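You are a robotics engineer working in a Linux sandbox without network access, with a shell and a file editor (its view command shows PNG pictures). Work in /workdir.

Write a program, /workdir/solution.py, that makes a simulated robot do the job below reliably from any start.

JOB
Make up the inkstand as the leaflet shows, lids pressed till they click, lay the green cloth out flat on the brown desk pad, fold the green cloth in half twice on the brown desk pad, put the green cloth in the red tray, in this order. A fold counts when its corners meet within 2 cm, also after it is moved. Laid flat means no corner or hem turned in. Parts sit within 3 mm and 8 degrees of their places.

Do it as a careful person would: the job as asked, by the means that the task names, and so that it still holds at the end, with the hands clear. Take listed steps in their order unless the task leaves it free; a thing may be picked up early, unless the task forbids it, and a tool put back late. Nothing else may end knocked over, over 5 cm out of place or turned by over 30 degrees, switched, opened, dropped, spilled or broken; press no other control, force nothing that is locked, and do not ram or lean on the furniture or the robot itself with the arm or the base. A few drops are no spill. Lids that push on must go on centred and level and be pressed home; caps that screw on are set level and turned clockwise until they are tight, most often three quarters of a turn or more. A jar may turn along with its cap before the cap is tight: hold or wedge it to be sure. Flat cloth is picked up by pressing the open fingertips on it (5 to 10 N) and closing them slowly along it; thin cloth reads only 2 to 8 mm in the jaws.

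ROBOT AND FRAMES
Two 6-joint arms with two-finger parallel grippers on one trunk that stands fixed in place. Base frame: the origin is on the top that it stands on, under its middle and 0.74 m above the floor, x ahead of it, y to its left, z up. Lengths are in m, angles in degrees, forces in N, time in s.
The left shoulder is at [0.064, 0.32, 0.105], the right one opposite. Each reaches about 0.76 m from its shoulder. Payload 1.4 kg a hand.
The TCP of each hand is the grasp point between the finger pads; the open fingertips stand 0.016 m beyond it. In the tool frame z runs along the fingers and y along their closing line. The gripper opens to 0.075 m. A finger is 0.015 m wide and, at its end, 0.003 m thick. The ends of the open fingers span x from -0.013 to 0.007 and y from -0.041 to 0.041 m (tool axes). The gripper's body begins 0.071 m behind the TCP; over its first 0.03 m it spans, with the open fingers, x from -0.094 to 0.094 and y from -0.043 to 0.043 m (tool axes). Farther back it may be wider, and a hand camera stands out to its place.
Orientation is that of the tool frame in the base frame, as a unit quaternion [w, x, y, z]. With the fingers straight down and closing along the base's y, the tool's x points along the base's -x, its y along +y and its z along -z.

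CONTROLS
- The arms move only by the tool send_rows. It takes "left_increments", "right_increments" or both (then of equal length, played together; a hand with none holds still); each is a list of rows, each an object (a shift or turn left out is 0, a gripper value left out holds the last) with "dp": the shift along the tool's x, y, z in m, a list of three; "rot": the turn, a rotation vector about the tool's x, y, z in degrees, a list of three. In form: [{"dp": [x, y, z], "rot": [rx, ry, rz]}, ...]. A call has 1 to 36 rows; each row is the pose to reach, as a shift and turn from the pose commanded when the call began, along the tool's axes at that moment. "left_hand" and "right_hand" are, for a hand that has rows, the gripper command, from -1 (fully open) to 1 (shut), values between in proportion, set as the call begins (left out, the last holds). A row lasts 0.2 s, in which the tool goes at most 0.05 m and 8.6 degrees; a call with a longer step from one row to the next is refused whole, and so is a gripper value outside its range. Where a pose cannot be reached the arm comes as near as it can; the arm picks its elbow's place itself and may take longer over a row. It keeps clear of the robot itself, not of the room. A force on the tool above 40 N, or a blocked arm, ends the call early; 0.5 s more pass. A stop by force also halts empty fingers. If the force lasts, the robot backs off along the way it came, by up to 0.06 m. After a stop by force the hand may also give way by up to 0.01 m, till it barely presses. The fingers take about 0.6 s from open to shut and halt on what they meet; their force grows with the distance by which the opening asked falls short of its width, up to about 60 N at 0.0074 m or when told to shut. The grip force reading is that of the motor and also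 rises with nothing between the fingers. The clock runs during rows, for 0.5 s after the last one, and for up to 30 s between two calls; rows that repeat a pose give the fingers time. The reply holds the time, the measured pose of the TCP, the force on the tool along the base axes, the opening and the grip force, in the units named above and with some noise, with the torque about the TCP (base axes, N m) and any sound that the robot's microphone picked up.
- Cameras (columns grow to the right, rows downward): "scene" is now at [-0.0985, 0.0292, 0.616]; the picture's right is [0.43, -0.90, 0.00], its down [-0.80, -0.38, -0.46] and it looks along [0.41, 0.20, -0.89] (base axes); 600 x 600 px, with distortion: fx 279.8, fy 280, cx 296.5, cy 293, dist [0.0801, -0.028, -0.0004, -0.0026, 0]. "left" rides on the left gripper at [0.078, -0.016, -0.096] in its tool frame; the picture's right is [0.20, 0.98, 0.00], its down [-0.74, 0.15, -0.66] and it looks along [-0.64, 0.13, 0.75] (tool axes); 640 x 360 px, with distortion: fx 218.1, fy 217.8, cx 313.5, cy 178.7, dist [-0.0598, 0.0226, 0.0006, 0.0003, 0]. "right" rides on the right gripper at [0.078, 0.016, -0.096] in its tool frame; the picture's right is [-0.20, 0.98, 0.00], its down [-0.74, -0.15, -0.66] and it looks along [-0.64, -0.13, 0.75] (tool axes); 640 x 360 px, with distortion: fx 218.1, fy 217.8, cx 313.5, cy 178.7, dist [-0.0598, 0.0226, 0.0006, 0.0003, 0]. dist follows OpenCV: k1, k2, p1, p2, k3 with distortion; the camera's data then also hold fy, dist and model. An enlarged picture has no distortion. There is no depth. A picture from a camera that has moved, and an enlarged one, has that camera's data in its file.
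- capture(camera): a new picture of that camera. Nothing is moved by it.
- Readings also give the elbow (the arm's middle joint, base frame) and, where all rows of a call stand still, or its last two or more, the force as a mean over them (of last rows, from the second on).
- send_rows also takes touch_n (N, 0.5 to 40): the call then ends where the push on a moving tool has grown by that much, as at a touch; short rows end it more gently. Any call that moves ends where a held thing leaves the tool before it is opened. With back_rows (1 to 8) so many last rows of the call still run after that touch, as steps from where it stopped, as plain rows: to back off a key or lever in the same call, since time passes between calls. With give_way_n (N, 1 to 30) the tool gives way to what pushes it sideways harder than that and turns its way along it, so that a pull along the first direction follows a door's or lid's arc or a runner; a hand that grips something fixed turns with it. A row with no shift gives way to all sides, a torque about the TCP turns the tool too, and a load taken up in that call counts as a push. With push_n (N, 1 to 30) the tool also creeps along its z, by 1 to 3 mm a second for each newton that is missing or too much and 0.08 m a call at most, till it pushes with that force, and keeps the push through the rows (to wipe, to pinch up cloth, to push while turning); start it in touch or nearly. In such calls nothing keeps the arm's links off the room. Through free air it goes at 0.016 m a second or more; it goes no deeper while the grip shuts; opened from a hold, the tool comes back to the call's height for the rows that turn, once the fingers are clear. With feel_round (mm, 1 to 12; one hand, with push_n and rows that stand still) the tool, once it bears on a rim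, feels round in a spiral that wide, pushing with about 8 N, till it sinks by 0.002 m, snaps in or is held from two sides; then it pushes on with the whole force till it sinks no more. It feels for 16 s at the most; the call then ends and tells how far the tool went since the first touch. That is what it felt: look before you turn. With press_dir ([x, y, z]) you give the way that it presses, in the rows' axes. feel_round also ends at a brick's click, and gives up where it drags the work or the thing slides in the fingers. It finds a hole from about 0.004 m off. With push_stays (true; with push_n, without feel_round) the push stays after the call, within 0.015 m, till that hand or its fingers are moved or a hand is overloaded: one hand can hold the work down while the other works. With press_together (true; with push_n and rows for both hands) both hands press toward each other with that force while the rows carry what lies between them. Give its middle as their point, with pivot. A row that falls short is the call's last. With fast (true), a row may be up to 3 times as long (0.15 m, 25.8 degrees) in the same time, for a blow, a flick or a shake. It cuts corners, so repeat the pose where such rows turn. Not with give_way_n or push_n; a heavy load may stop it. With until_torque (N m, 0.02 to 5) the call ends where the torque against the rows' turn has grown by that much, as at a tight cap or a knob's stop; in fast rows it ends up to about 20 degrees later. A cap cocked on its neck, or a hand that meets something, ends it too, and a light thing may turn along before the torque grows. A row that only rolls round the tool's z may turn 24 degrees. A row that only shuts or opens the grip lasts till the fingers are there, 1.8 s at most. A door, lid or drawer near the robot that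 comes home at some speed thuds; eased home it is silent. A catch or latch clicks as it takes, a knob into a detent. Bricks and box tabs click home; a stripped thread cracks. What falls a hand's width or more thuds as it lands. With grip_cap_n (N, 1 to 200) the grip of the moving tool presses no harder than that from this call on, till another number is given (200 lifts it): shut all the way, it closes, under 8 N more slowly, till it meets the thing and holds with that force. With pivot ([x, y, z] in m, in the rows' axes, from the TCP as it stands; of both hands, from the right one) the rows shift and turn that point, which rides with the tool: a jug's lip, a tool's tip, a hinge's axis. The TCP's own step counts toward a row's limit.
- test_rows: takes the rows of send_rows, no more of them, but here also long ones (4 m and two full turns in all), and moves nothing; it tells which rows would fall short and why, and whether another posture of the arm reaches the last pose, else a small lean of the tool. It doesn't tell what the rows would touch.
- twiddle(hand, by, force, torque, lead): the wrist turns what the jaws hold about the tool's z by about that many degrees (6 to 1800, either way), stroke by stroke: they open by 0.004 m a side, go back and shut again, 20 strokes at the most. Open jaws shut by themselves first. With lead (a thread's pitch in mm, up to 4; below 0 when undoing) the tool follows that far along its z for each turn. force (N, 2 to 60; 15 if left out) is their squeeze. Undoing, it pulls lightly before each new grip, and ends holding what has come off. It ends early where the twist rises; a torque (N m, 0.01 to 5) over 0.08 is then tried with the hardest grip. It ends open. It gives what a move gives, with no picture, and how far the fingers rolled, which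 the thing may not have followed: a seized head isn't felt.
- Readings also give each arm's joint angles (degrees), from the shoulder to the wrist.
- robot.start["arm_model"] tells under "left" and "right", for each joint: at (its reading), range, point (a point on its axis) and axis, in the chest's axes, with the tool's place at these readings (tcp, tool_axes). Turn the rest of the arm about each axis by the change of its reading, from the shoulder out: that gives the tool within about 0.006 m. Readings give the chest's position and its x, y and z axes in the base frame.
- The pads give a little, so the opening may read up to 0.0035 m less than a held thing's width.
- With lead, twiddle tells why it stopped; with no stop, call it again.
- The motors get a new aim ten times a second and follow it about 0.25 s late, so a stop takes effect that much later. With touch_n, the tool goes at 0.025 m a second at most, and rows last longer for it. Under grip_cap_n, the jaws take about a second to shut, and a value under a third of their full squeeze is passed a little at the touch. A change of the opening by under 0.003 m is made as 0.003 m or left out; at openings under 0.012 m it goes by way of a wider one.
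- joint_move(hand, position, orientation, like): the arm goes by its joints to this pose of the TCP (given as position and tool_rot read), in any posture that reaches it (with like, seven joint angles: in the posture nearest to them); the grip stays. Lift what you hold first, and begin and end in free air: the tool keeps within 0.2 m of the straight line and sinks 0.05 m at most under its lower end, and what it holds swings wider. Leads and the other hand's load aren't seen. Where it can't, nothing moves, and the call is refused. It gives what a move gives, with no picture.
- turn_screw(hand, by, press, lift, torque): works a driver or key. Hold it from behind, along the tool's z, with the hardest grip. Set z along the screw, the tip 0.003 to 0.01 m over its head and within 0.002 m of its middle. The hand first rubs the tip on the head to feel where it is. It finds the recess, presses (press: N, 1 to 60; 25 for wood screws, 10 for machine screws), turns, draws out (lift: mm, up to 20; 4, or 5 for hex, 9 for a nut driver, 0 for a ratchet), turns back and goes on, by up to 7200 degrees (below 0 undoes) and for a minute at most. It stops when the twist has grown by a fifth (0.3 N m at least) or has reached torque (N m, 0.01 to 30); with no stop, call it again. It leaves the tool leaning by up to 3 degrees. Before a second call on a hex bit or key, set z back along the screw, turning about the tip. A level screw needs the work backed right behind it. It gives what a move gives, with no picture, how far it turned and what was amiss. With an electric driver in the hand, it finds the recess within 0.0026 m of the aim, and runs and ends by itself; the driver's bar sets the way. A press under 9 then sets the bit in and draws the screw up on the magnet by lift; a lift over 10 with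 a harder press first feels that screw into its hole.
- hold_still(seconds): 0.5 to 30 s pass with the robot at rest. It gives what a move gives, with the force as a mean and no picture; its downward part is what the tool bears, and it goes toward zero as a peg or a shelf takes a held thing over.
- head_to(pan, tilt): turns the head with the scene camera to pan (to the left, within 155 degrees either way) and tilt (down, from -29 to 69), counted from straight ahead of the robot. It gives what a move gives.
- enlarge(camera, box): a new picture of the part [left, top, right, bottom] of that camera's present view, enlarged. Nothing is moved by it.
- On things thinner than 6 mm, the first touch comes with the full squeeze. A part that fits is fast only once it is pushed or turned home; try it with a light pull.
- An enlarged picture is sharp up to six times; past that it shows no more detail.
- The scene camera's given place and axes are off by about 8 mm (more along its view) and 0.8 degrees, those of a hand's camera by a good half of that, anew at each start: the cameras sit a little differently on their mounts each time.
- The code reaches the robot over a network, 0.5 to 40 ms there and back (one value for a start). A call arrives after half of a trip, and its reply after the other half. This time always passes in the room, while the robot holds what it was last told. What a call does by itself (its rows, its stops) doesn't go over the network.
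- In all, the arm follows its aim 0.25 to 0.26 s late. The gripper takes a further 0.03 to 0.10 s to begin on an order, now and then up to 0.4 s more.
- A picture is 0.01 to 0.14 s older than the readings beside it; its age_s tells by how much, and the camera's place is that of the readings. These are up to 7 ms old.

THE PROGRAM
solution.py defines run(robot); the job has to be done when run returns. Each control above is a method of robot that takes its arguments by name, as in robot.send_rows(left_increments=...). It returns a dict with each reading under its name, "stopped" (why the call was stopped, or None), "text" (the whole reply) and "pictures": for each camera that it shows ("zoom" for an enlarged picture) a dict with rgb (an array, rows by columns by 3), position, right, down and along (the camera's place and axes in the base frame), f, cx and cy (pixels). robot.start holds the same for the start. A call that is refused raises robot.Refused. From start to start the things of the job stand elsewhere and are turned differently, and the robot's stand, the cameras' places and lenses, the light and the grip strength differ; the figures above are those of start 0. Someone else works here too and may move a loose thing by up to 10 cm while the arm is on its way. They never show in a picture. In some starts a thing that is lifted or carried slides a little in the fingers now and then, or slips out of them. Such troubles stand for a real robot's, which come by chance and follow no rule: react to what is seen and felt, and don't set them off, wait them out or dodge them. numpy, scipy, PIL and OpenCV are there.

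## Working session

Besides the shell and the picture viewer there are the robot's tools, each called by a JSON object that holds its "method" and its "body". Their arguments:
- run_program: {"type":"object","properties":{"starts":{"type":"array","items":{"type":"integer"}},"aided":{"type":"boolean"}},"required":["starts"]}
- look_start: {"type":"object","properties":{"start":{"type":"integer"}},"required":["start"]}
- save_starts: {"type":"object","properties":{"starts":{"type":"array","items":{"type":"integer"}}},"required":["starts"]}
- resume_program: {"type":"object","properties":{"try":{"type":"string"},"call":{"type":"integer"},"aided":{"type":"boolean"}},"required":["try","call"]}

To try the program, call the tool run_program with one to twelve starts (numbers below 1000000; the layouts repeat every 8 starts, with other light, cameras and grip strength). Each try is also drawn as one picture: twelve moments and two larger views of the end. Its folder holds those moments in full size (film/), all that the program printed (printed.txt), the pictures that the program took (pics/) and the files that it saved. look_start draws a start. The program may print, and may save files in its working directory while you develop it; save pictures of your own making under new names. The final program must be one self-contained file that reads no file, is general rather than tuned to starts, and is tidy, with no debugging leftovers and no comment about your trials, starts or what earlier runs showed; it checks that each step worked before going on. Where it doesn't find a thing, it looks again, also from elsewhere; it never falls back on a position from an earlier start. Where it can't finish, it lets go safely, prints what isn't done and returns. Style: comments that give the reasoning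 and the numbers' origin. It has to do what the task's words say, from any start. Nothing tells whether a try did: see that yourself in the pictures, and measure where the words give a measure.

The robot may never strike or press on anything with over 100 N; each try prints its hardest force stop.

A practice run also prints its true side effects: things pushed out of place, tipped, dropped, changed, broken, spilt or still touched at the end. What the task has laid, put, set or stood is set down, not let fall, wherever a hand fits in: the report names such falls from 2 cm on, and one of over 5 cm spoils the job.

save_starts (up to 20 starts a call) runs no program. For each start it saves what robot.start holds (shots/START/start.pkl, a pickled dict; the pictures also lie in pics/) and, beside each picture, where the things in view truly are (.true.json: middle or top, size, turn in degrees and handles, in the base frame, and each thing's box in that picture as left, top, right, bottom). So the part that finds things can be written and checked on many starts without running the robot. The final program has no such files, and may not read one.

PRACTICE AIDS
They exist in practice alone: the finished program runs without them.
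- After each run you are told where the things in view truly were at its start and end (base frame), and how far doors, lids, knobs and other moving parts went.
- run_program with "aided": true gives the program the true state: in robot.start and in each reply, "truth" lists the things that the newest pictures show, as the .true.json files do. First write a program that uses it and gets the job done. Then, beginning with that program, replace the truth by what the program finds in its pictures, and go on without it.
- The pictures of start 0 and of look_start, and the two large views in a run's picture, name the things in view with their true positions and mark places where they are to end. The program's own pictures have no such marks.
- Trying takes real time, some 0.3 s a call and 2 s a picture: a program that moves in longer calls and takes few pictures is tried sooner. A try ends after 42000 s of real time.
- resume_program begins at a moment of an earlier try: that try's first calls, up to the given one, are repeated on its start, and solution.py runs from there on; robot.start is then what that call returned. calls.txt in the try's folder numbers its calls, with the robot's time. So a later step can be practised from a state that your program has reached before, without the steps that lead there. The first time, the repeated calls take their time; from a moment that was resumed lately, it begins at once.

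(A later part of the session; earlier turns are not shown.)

View /workdir/pics/m.png

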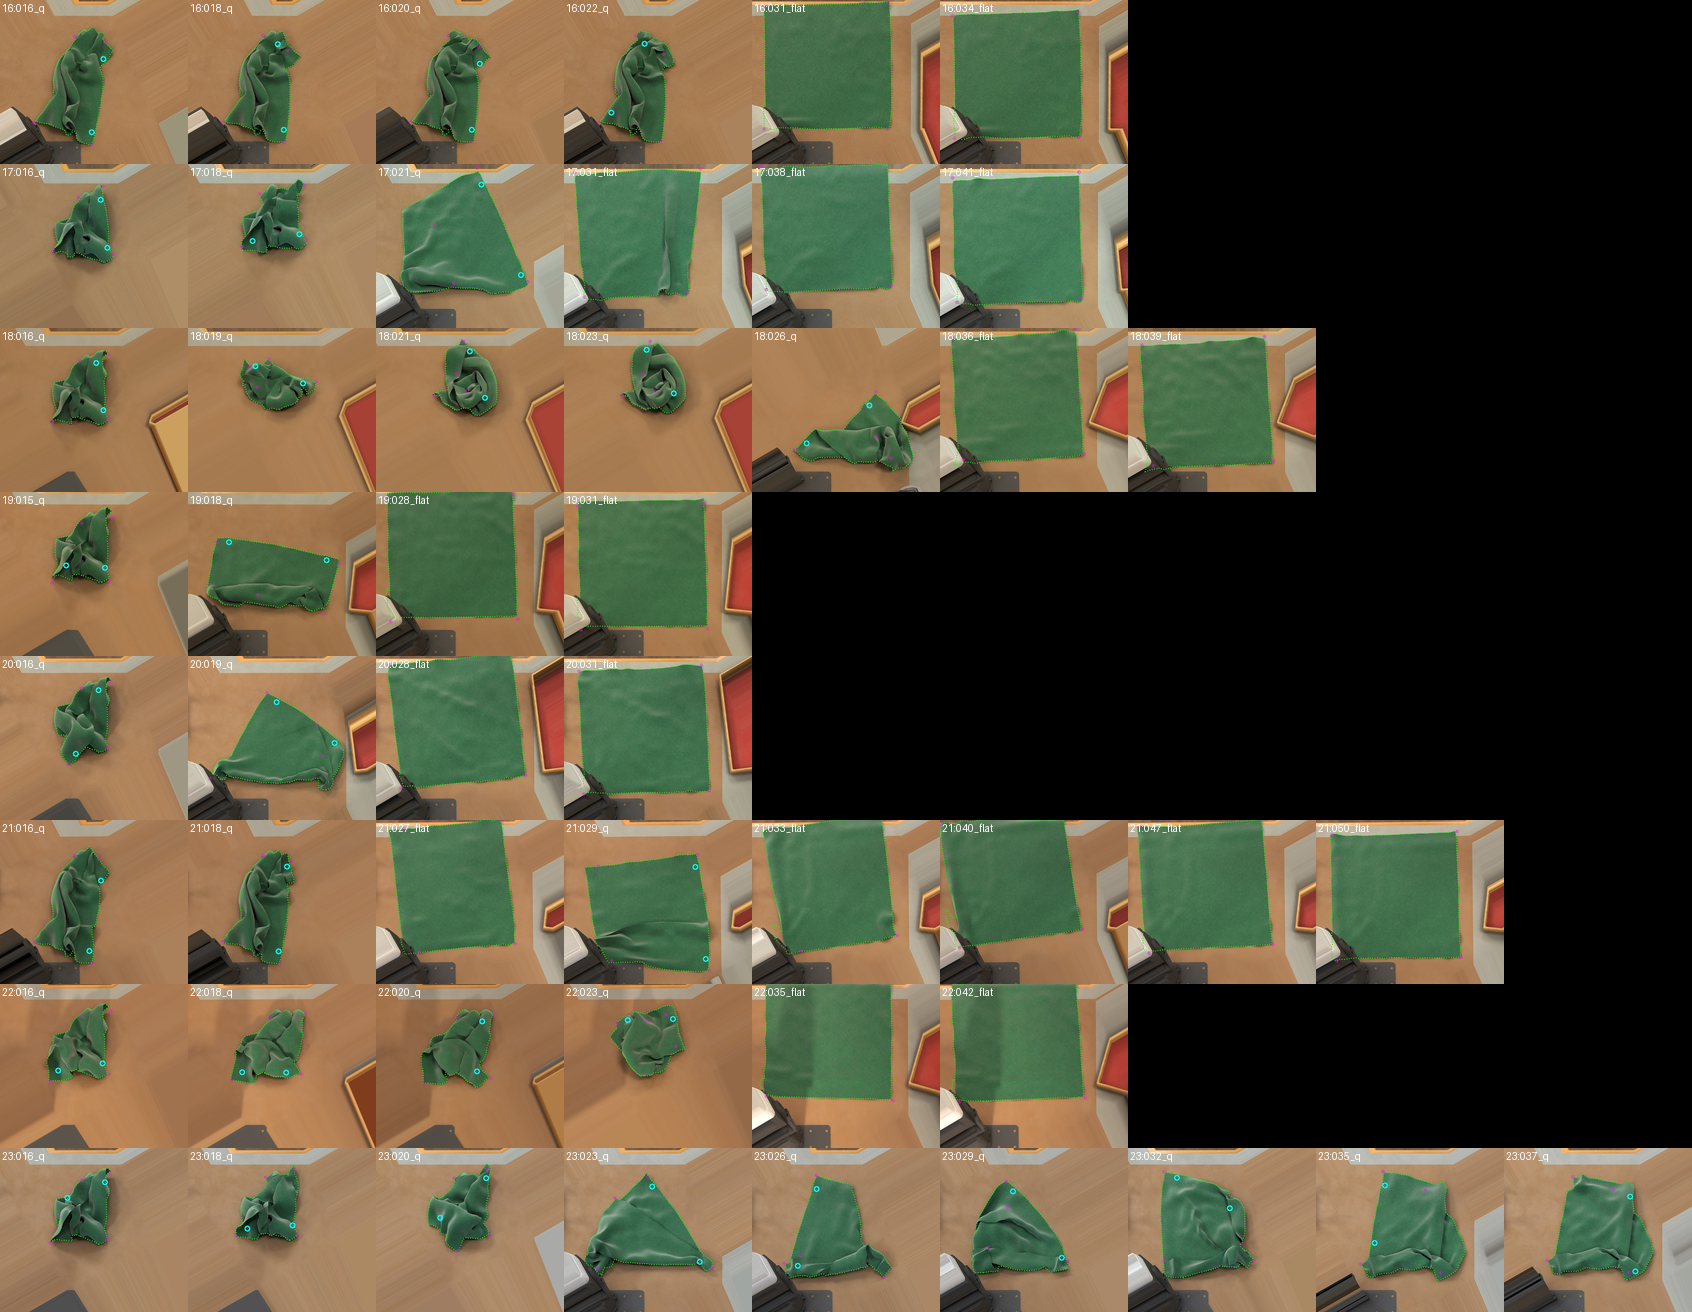

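```bash
cd /workdir && wc -l src/* tools/*
```

```text
     244 src/a_geo.py
     274 src/b_see.py
     353 src/c_rig.py
     198 src/d_cal.py
     107 src/dbg.py
       8 src/exp.py
      25 src/exp_cal.txt
       9 src/exp_cloth.txt
       8 src/exp_flat.txt
      14 src/exp_fold2.txt
      16 src/exp_ink.txt
       8 src/exp_probe.txt
      17 src/exp_release.txt
      27 src/exp_scoop.txt
      25 src/exp_sfold.txt
      26 src/exp_trial.txt
     119 src/f_ink.py
     323 src/g_ink.py
     164 src/m_cloth.py
     246 src/n_cloth.py
     271 src/old_n_cloth.txt
      17 src/old_x_tmp.txt
     247 src/p_fold.py
       2 tools/b.sh
      45 tools/ba.py
      52 tools/base_geo.py
    1827 tools/basefits.pkl
      12 tools/c.py
      37 tools/common.py
       6 tools/d.sh
      27 tools/ds.py
       5 tools/dsl.py
       4 tools/ed.py
      14 tools/ends.py
       4 tools/g.sh
      22 tools/kin0.py
       2 tools/l.sh
       5 tools/last.sh
      61 tools/lib.py
      13 tools/mont.py
   16307 tools/probe0.pkl
   16278 tools/probe1.pkl
   10040 tools/probe2.pkl
    9782 tools/probe3.pkl
    9707 tools/probe4.pkl
    9930 tools/probe5.pkl
      23 tools/replay.py
      14 tools/rows.py
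      22 tools/selffit.py
      37 tools/shape.py
       8 tools/t.py
      30 tools/tips.py
      37 tools/truecam.py
   77099 total
```

```bash
cd /workdir && cat src/p_fold.py
```

```text
# ------------------------------------------- spreading, folding and stowing

HALF = CLOTH_SIDE / 2


def inspect(rig):
    step_aside(rig)
    return PATCH(rig, 'p')


def lane(rig):
    """The y along which the spread cloth keeps clear of the things on either side of the pad."""
    return rig.model['pad'][1] - 0.015


def pad_front(rig):
    return rig.model['pad'][0] + PAD_SIDE / 2


def take_far_edge(rig, width, y, jut):
    """Slide the cloth until its far edge juts over the desk's, and scoop up both ends of that edge.

    Cloth follows a pull but not a push, so no end is moved back. An overhang droops and then cannot
    be measured, so the last pull starts from a place seen, and is nearly straight.
    """
    patch = inspect(rig)
    ends = patch.far_edge(width)
    if ends is None:
        raise Trouble('the cloth shows no straight edge')
    for pulls in range(5):
        LOG('ends', ends.ravel())
        jutting = ends[:, 0] > rig.brink + 0.002
        if jutting.all():
            break
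        way = heading(ends[1] - ends[0])
        spots = ends + np.outer([1, -1], toward(way)) * 0.022 + 0.05 * toward(way + 90)
        x = max(rig.brink - 0.025, ends[:, 0].max()) if abs(way - 90) > 8 and not pulls else rig.brink + jut
        ends[jutting, 0] = x
        slide(rig, dict(zip(rig.arms, spots)), ends.mean(0), [x, ends[:, 1].mean() if pulls else y], 90 - heading(ends[1] - ends[0]))
        patch = inspect(rig)
        ends = patch.far_corners()
    else:
        raise Trouble('the cloth does not slide')
    across = CLOTH_PLAN.xy[patch.mask & (np.abs(CLOTH_PLAN.xy[..., 0] - rig.brink + 0.008) < 0.003), 1]
    scoop(rig, {rig.right: across.min(), rig.left: across.max()})
    return length(rig.left.spot - rig.right.spot), across.max() - rig.left.spot[1]


def draw_in(rig, patch):
    """Pull cloth that hangs over the desk's edge back onto the pad."""
    spots = [patch.within([rig.brink - 0.16, patch.middle[1] + side], 0.015) for side in (-0.11, 0.11)]
    spots = dict(zip(rig.arms, spots)) if spots[1][1] - spots[0][1] > 0.13 else {rig.right: patch.within(np.mean(spots, 0), 0.015)}
    slide(rig, spots, patch.middle, [patch.middle[0] - 0.09, lane(rig) - 0.02], 0)


def tauten(rig, place):
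    """Lift the cloth and draw the hands apart until it pulls, or as far as a hem reaches; returns their distance."""
    left, right = rig.left, rig.right
    least = np.clip(length(left.spot - right.spot) - 0.01, 0.085, 0.24)
    turned = wrap(heading(left.spot - right.spot) - 90)
    carry(rig, {arm: [[*arm.spot[:2], 0.12, arm.yaw],
                      [*(place + [0, -MIRROR[arm.side] * least / 2, 0]), np.clip(arm.yaw - turned, -30, 50)]]
                for arm in rig.arms})
    for span in np.arange(least, CLOTH_SIDE - 0.02, 0.012):
        carry_between(rig, [(*place, span, 0)])
        pull = (right.force[1] - left.force[1]) / 2
        check_hold(rig.arms)
        if pull > 5:
            break
    LOG('   tauten %.3f -> %.3f %.1f' % (least, span, pull))
    return max(least, span - 0.02)


def stances_on_hem(rig, patch, tried, turn):
    """Stances for the two hands on the ends of the likeliest hem, the farther one first.

    A hem that is turned from y by about this angle is preferred, and so is one that was not tried before.
    """
    stances, options = functools.lru_cache(None)(stances_on), []
    for doubt, i, j in patch.hems():
        if options and doubt > min(option[0] for option in options):
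            break
        if patch.area > HEAP:  # what was held last lies near, and may be twisted
            doubt += np.interp(patch.rim[[i, j], 0], [rig.brink - 0.25, rig.brink - 0.19], [1, 0]).sum()
        for one, other, flipped in (((i, 1), (j, -1), 0), ((j, -1), (i, 1), 0.5)):
            turned = abs(wrap(heading(patch.rim[one[0]] - patch.rim[other[0]]) - 90))
            for left, right in itertools.product(stances(rig.left, patch, *one), stances(rig.right, patch, *other)) if turned < 110 else ():
                again = sum(max(length(left.spot - a), length(right.spot - b)) < 0.025 for a, b in tried)
                options.append((doubt + flipped + 2 * again + (left.cost + right.cost) / 2
                                + ((turned - turn) / (40 if turn or patch.area < HEAP else 100)) ** 2
                                + (max(0, 1 - left.shut.apart(right.shut)) / 2) ** 2
                                + (max(0, 0.12 - length(left.ridge - right.ridge)) / 0.035) ** 2, left, right))
    for c, left, right in sorted(options, key=lambda o: o[0])[:3]: LOG('option', left.spot.round(3), right.spot.round(3), '%.1f %.1f %.1f = %.1f' % (left.cost, right.cost, left.shut.apart(right.shut), c))
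    if not options:
        raise Trouble('the hands cannot get at the cloth')
    _, left, right = min(options, key=lambda option: option[0])
    tried.append((left.spot, right.spot))
    return (left, right) if left.spot[0] > right.spot[0] + 0.1 else (right, left)


def make_room(rig, first, second):
    """Lean the hand that has pinched away from where the other will, and draw it back no more than it must."""
    nearest = min(second.open, second.shut, key=first.shut.apart)
    for back in np.arange(0, 0.1, 0.015):
        move = at(back * unit(first.ridge - second.ridge), back / 3)
        with contextlib.suppress(Trouble):
            wish = (first.arm.spot + move, down(first.yaw, first.pitch))
            if length(compromise({first.arm: wish}, beside=nearest)[0]) < 45:
                break
    else:
        raise Trouble('the hands are in each other\'s way')
    shift(rig, {first.arm: move}, beside=nearest)


def pull_open(rig, first, second):
    """Pinch both ends of a hem, hang the cloth over the desk's edge and drag it in, which smooths its far half."""
    pinch(first)
    make_room(rig, first, second)
    pinch(second)
    y = lane(rig) - 0.015
    span = tauten(rig, np.array([rig.brink - 0.06, y, 0.32])); SEE(rig, 'taut')
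    way = [(0.035, 0.28), (0.04, 0.12), (-0.04, 0.04), (-0.20, 0.04), (-0.24, 0.08), (-0.285, 0.02)]
    carry_between(rig, [(rig.brink + x, y, z, span, 0) for x, z in way])
    let_go(rig, rig.arms)


def hang_out(rig, width):
    """Lift the cloth by its far corners until the near ones fall open, and lay it down outward.

    The hem must trail as it lands, or it tucks under; so the cloth is laid too far out and then drawn back.
    """
    y, near, far = lane(rig), FOOT['left'][0] + 0.14, rig.brink + 0.06  # no nearer can the left hand be held that high
    span, _ = take_far_edge(rig, width, y, 0.017)
    carry_between(rig, [(x, y, z, span, 0) for x, z in [(rig.brink - 0.02, 0.15), (near + 0.1, 0.325), (near, 0.325)]])
    rig.robot.hold_still(seconds=1.5); SEE(rig, 'hang', HB - [0.15, 0, 0])
    way = [(near, 0.295), (near + 0.08, 0.262), (far - 0.025, 0.045), (far, 0.008)]
    carry_between(rig, [(x, y, z, span, 0) for x, z in way], step=0.015)
    check_hold(rig.arms)
    slip_out(rig); rig.look(); CLOTH('laid')
    draw_back(rig, np.array([[far + 0.003, y + side * width / 2] for side in (-1, 1)]), rig.brink - 0.015)


def draw_back(rig, ends, x):
    """Draw the outspread cloth in by its near edge, until the ends of its far edge are at x."""
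    way = heading(ends[1] - ends[0])
    spots = ends + np.outer([0.025, -0.04], toward(way)) + (CLOTH_SIDE - 0.06) * toward(way + 90)
    slide(rig, dict(zip(rig.arms, spots)), ends.mean(0), [x, lane(rig)], 90 - way)


def lies_flat(rig):
    """Whether the cloth lies flat. The left shoulder hides one corner from the head, so the right hand looks there."""
    rig.right.go(*rig.right.lean([0.24, lane(rig) + 0.02, 0.10], 110))
    second = rig.right.look(); SAVE('second', second.rgb)
    step_aside(rig)
    patch = Patch(rig, second=second); SHOWP(patch, 'flat')
    LOG('creased', patch.creased.sum())
    return is_oblong(patch, CLOTH_SIDE, CLOTH_SIDE, 0.011)


def is_oblong(patch, along_x, along_y, slack):
    """Whether the outline has four straight sides of these lengths that run out into its corners."""
    q = patch.quadrangle()
    off = length(q - np.roll(q, -1, 0)) - [along_y, along_x] * 2
    blunt, ragged = cdist(q, patch.rim).min(1), patch.off_sides(q).min(0).max()
    LOG('oblong off', (off * 1000).round(), 'blunt', (blunt * 1000).round(), 'ragged %.0f' % (ragged * 1000), 'skew %.1f' % wrap(heading(q[0] + q[3] - q[1] - q[2]) - heading(q[2] + q[3] - q[0] - q[1]) - 90), q.mean(0))
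    return max(np.ptp(off) / 1.7, abs(off.mean()), blunt.max(), ragged) < slack


def spread_out(rig, rounds=12):
    tried, hung = [], False
    for k in range(rounds):
        patch = inspect(rig); MARK(rig, 'spread%d' % _calls[0])
        edge = patch.far_edge(CLOTH_SIDE, 0.08) if patch.area > 0.6 * CLOTH_SIDE ** 2 else None
        width = 0 if edge is None else length(edge[1] - edge[0])
        try:
            if patch.area > 0.9 * CLOTH_SIDE ** 2 and lies_flat(rig):
                if patch.far_corners()[:, 0].mean() < pad_front(rig) + 0.015:
                    return
                draw_back(rig, patch.far_corners(), pad_front(rig) + 0.004)
            elif width > CLOTH_SIDE - 0.018 or (width and not hung):
                hung = True
                hang_out(rig, width)
            elif patch.rim[:, 0].max() > rig.brink - 0.003:
                draw_in(rig, patch)
            elif patch.area < HEAP and patch.middle[0] < rig.brink - 0.2:  # too near for the left hand
                slide(rig, {rig.right: patch.middle}, patch.middle, [rig.brink - 0.14, lane(rig) - 0.02], 0)
            else:
                # A strip that is turned in along one side stays so until the cloth is hung by a side.
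                turn, hung = 90 * hung, False
                both = stances_on_hem(rig, patch, tried, turn); SHOWP(patch, 'q', [s.spot for s in both])
                pull_open(rig, *both)
        except Trouble as trouble:
            LOG('TROUBLE', trouble, WHERE(trouble))
            put_down(rig)
    inspect(rig)
    raise Trouble('the cloth does not come to lie flat')


def fold(rig, width, y):
    """Fold the cloth, which reaches 0.31 m along x, in half.

    Hung over the desk's edge and dragged in, its free half comes to lie smooth; the held edge is then
    brought out again to where the free one is seen, so the fingers let go just as they took hold.
    """
    (span, inset), front = take_far_edge(rig, width, y, 0.017 if width > HALF else 0.021), pad_front(rig) - 0.01
    middle = (rig.left.spot + rig.right.spot) / 2
    held = PATCH(rig, 'held', z=middle[2])
    lead = np.mean([held.rim[np.abs(held.rim[:, 1] - middle[1] - k * (span / 2 - 0.02)) < 0.008, 0].max() for k in (1, -1)]) - middle[0]
    LOG('lead', lead, middle)
    way = [(rig.brink, 0.05), (rig.brink - 0.03, 0.20), (rig.brink + 0.012, 0.31), (rig.brink + 0.03, 0.29), (rig.brink + 0.02, 0.25)]
    carry_between(rig, [(x, y, z, span, 0) for x, z in way])
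    carry_between(rig, [(front - back, y, z, span, 0) for back, z in [(0.058, 0.25), (0.14, 0.16), (0.11, 0.06)]], step=0.015)
    check_hold(rig.arms)
    ends = PATCH(rig, 'half').far_edge(width)
    LOG('half', None if ends is None else ends.ravel())
    if ends is None:
        raise Trouble('the lower half does not lie smooth')
    turned = heading(ends[1] - ends[0]) - 90
    goal = ends[1] - (lead + 0.003) * toward(turned) - (span / 2 + inset) * toward(turned + 90)  # the right end may be hidden
    carry_between(rig, [(*(goal - back * toward(turned)), z, span, turned) for back, z in [(0.03, 0.018), (0, 0.008)]], step=0.01)
    rig.look(); CLOTH('down')
    slip_out(rig)
    patch = inspect(rig)
    is_oblong(patch, HALF, width, 0.012)
    return patch


def turn_strip(rig, patch):
    """Give the folded cloth a quarter turn on the pad."""
    q = patch.quadrangle()
    middle, way = q.mean(0), heading(q[0] + q[3] - q[1] - q[2])
    spots = middle + np.outer([-0.11, 0.11], toward(way))
    slide(rig, dict(zip(rig.arms, spots)), middle, [rig.brink - 0.18, lane(rig) - 0.03], 180 - way)


def stow(rig, y):
    """Carry the folded cloth to the tray by its open edge, so that its corners stay clamped together."""
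    span, _ = take_far_edge(rig, HALF, y, 0.025)
    carry_between(rig, [(rig.brink - 0.04, y, 0.19, span, 0)])
    tray = find_tray(rig)
    way = [(-0.085, 0.19), (-0.085, 0.145), (-0.03, 0.11), (0.06, 0.018)]
    carry_between(rig, [(*placed([x, 0, z], tray), span, tray[2]) for x, z in way], step=0.015)
    check_hold(rig.arms)
    slip_out(rig)
    return inspect(rig)
```

```bash
cd /workdir && cat src/exp.py src/dbg.py tools/b.sh
```

```text
def main(robot):
    rig = Rig(Spy(robot)); L, R = rig.left, rig.right
    calibrate(rig); rig.brink = find_brink(rig); find_tray(rig); rig.obstacles['parts tray'] = beside_pad(rig, 0.04); LOG('pad', rig.model['pad'], rig.brink, os.getcwd()); MARK(rig, 'cal')
    spread_out(rig, 10); MARK(rig, 'flat')
    patch = fold(rig, CLOTH_SIDE, lane(rig)); MARK(rig, 'fold1')
    turn_strip(rig, patch); MARK(rig, 'turned')
    fold(rig, HALF, lane(rig) - 0.05); SPREAD('fold2'); MARK(rig, 'fold2')
    stow(rig, lane(rig) - 0.05); SPREAD('end')
# ---- development only
import time, pickle, os, sys
from PIL import Image
np.set_printoptions(precision=4, suppress=True, linewidth=220, legacy='1.25')
_n = [0]; _log = open('log.txt', 'a'); _T0 = time.time(); _calls = [0]; _t = [0.0]; TRUTH = {}
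def LOG(*a):
    print('[%d %.0fs]' % (_calls[0], _t[0]), *a, file=_log, flush=True)
def SAVE(name, im):
    _n[0] += 1
    Image.fromarray(np.clip(im, 0, 255).astype(np.uint8)).save('d%03d_%s.jpg' % (_n[0], name.split(' ')[0]), quality=88)
    return _n[0]
def DRAW(v, Es, sc=1):
    im = cv2.resize(np.clip(v.rgb if hasattr(v, 'rgb') else v, 0, 255).astype(np.uint8), None, fx=sc, fy=sc, interpolation=cv2.INTER_CUBIC)
    for E, col in zip(Es, [(0, 255, 0), (255, 0, 255), (0, 255, 255), (0, 0, 255)] * 9):
        for q in np.asarray(E).reshape(-1, 2):
            cv2.circle(im, tuple(int(round(t)) for t in np.clip((q + 0.5) * sc - 0.5, -9, 9999)), 1, col, -1)
    return im
def DEBUG_FIT(name, fit):
    uv = fit.outline(fit.x)[:, 0]
    im = DRAW(fit.view, [uv[fit.found], uv[~fit.found]])
    im[cv2.Canny((fit.hidden * 255).astype(np.uint8), 50, 100) > 0] = (0, 0, 255)
    k = SAVE(name, im)
    LOG('fit', k, name, 'n', fit.count, 'share %.2f surprise %.1f rms %.2f' % (fit.share, fit.surprise, fit.misfit(fit.x).std() if fit.count else 0))
class Spy:
    def __init__(s, robot):
        s._r = robot; s.start = robot.start; s.Refused = robot.Refused; s.note(robot.start)
    def note(s, r):
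        T = r.get('truth') or []
        if isinstance(T, dict): T = T.get('things', [])
        for n in set(t['name'] for t in T): TRUTH[n] = [t for t in T if t['name'] == n]
    def __getattr__(s, k):
        def f(**kw):
            r = getattr(s._r, k)(**kw); _calls[0] += 1; _t[0] = r.get('t', _t[0]); s.note(r)
            if k not in ('capture', 'enlarge'):
                extra = [l for l in r['text'].split('\n') if not l.startswith(('left_', 'right_', 'chest', 'head', 't:', 'left joints allow', 'right joints allow', 'stops so far'))]
                if extra: LOG('   >>', k, extra)
                if any('would meet' in l or 'leant' in l for l in extra): LOG('   POSES', [r[a + b] for a in ('left', 'right') for b in ('_position', '_tool_rot', '_width')])
            return r
        return f
def CLOTH(tag=''):
    for t in TRUTH.get('green cloth', []):
        LOG('CLOTH', tag, t.get('own_corners'), t.get('lies_open'), t.get('top_z'), {k: t[k] for k in t if k not in ('name', 'centre', 'corners', 'top_z', 'own_corners', 'lies_open', 'box')})
def MARK(rig, tag, **extra):
    m = rig.model
    pickle.dump(dict(model=(m.slots, m.x, m.prior, m.sd, m.cov), arms=[(a.aim, a.opening, a.mount, a.lens.__dict__) for a in (rig.left, rig.right)], head=rig.head.__dict__, start=rig.robot.start, calls=_calls[0], extra=extra, state=[{k: getattr(a, k) for k in ('yaw', 'tilt', 'inner') if hasattr(a, k)} for a in (rig.left, rig.right)], more={k: v for k, v in rig.__dict__.items() if k not in ('robot', 'model', 'left', 'right', 'head', 'arms')}), open('mark_%s.pkl' % tag, 'wb'))
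    LOG('MARK', tag)
def RESUME(robot, path, call=0):
    d = pickle.load(open(path, 'rb')); robot = Spy(robot); robot.start = d['start']; rig = Rig(robot); m = rig.model
    m.slots, m.x, m.prior, m.sd, m.cov = d['model']; rig.head.__dict__ = d['head']; _calls[0] = call or d['calls']
    r = robot.hold_still(seconds=0.5)
    for a, s in zip((rig.left, rig.right), d['arms']):
        a.aim, a.opening, a.mount, a.lens.__dict__ = s; a.take_readings(r)
    for a, s in zip((rig.left, rig.right), d.get('state', ())): a.__dict__.update(s)
    rig.__dict__.update(d.get('more', {}))
    return rig, d['extra']
PADBOX = at(np.array([[0, 0], [0.45, 0], [0.45, 0.42], [0.1, 0.42]]), 0.0)
def SHOT(rig, tag, z=0.0):
    v = rig.look(np.r_[PADBOX, at(np.array([[0.25, 0.15]]), z)]); SAVE(tag, v.rgb); CLOTH(tag); return v
def CORNERS():
    return np.array(TRUTH['green cloth'][0]['own_corners'])
def TEST(arm, poses):
    rows = [{'dp': (arm.aim[1].T @ (p - arm.aim[0])).tolist(), 'rot': turn_of(arm.aim[1].T @ R).tolist()} for p, R in map(arm.as_read, poses)]
    return arm.rig.robot._r.test_rows(**{arm.side + '_increments': rows})['text']
def PATCH(rig, tag, marks=(), z=0.002):
    P = Patch(rig, z); SHOWP(P, tag, marks); return P
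def SHOWP(P, tag, marks=()):
    im = CLOTH_PLAN.picture(P.view, 0.002)[0]
    pts = [CLOTH_PLAN.pixel(P.rim[::3]), CLOTH_PLAN.pixel(CORNERS()) if TRUTH else []]
    im = DRAW(im * (170 / np.percentile(im[..., 0], 70)), pts)
    for q in pts[1]: cv2.circle(im, tuple(int(t) for t in q), 4, (255, 0, 255), 1)
    for m in marks: cv2.circle(im, tuple(int(t) for t in CLOTH_PLAN.pixel(np.asarray(m))), 6, (0, 255, 255), 2)
    k = SAVE(tag, im[::-1, ::-1][30:480, 70:620]); CLOTH('%d %s area %.2f' % (k, tag, P.area / CLOTH_SIDE ** 2))
    pickle.dump((P.rim, P.view.__dict__, CORNERS() if TRUTH else None), open('patch%03d.pkl' % k, 'wb')) if 0 else None
HB = np.array([[0.38, 0.38, 0], [0.38, -0.05, 0.32], [0.38, 0.38, 0.32], [0.38, -0.05, 0.]])
def SEE(rig, tag, B=None):
    v = rig.look(HB if B is None else B); CLOTH(tag); SAVE(tag, DRAW(v, [[], v.project(CORNERS())] if TRUTH else [])[80:520]); return v
def NEAR(rig, tag, p, r=0.05):
    v = rig.look(np.asarray(p) + r * unit(AROUND), 0); SAVE(tag, cv2.resize(v.rgb, (300, 300), interpolation=cv2.INTER_AREA) * 1.2); return v
def HAND(arm, tag):
    v = arm.look(TIPS + 0.04 * unit(AROUND), 0); SAVE(tag, cv2.resize(v.rgb[:, 140:500], (300, 300), interpolation=cv2.INTER_AREA) * 1.2); return v
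def HANDS(rig):
    return np.vstack([cv2.resize(arm.look(TIPS + [0, arm.inner * arm.width / 2, -0.01] + 0.035 * unit(AROUND), 0).rgb[:, 140:500], (300, 300), interpolation=cv2.INTER_AREA) * 1.2 for arm in rig.arms])
TURN = [float(os.environ.get('TURN', 35))]
def WHERE(e):
    import traceback; return [f.name for f in traceback.extract_tb(e.__traceback__)][1:]
TN = {'inkwell': 'inkwell', 'lid': 'inkwell lid', 'socket': 'pen socket', 'shaker': 'sand shaker', 'pen': 'desk pen'}
def ERR(part, where):
    c = placed([0, 0, part.height / 2], where); ts = TRUTH.get(TN[part.kind])
    if not ts: return ''
    t = min(ts, key=lambda t: length(t['centre'] - c))
    return 'err %s tilt %s' % (((c - t['centre']) * 1000).round(1), t.get('tilt')) + (' yaw %.1f' % wrap(where[2] - t['yaw'], 90) if part.kind == 'inkwell' else '')
def TRUE(part, seat=False):
    ts = TRUTH.get(TN[part.kind])
    if not ts: return ''
    if not seat: return [(t['centre'], t.get('tilt')) for t in ts]
    b = TRUTH['inkstand base'][0]
    cs = [placed([k * part.slot, 0, part.home + part.height / 2], [*b['centre'][:2], b['yaw']]) for k in (1, -1)]
    t, c = min(((t, cs[0]) for t in ts), key=lambda u: length(u[0]['centre'] - u[1]))
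    return 'off %s tilt %s' % (((t['centre'] - c) * 1000).round(), t.get('tilt'))
def SPREAD(tag):
    c = CORNERS(); LOG('SPREAD', tag, '%.0f' % (1000 * cdist(c, c).max()), ((c - c.mean(0)) * 1000).round().astype(int).tolist(), c.mean(0).round(3), TRUTH['green cloth'][0].get('top_z'))
def run(robot):
    import traceback
    try: main(robot)
    except Exception as e: LOG('FAILED', repr(e), [(f.name, f.lineno) for f in traceback.extract_tb(e.__traceback__)][1:])
def START():
    return int(os.getcwd().split('start')[-1]) if 'start' in os.getcwd() else 0
#!/bin/bash
cd /workdir/src; cat [a-y]_*.py dbg.py ${1:-exp.py} > ../solution.py; python3 -m py_compile ../solution.py
```

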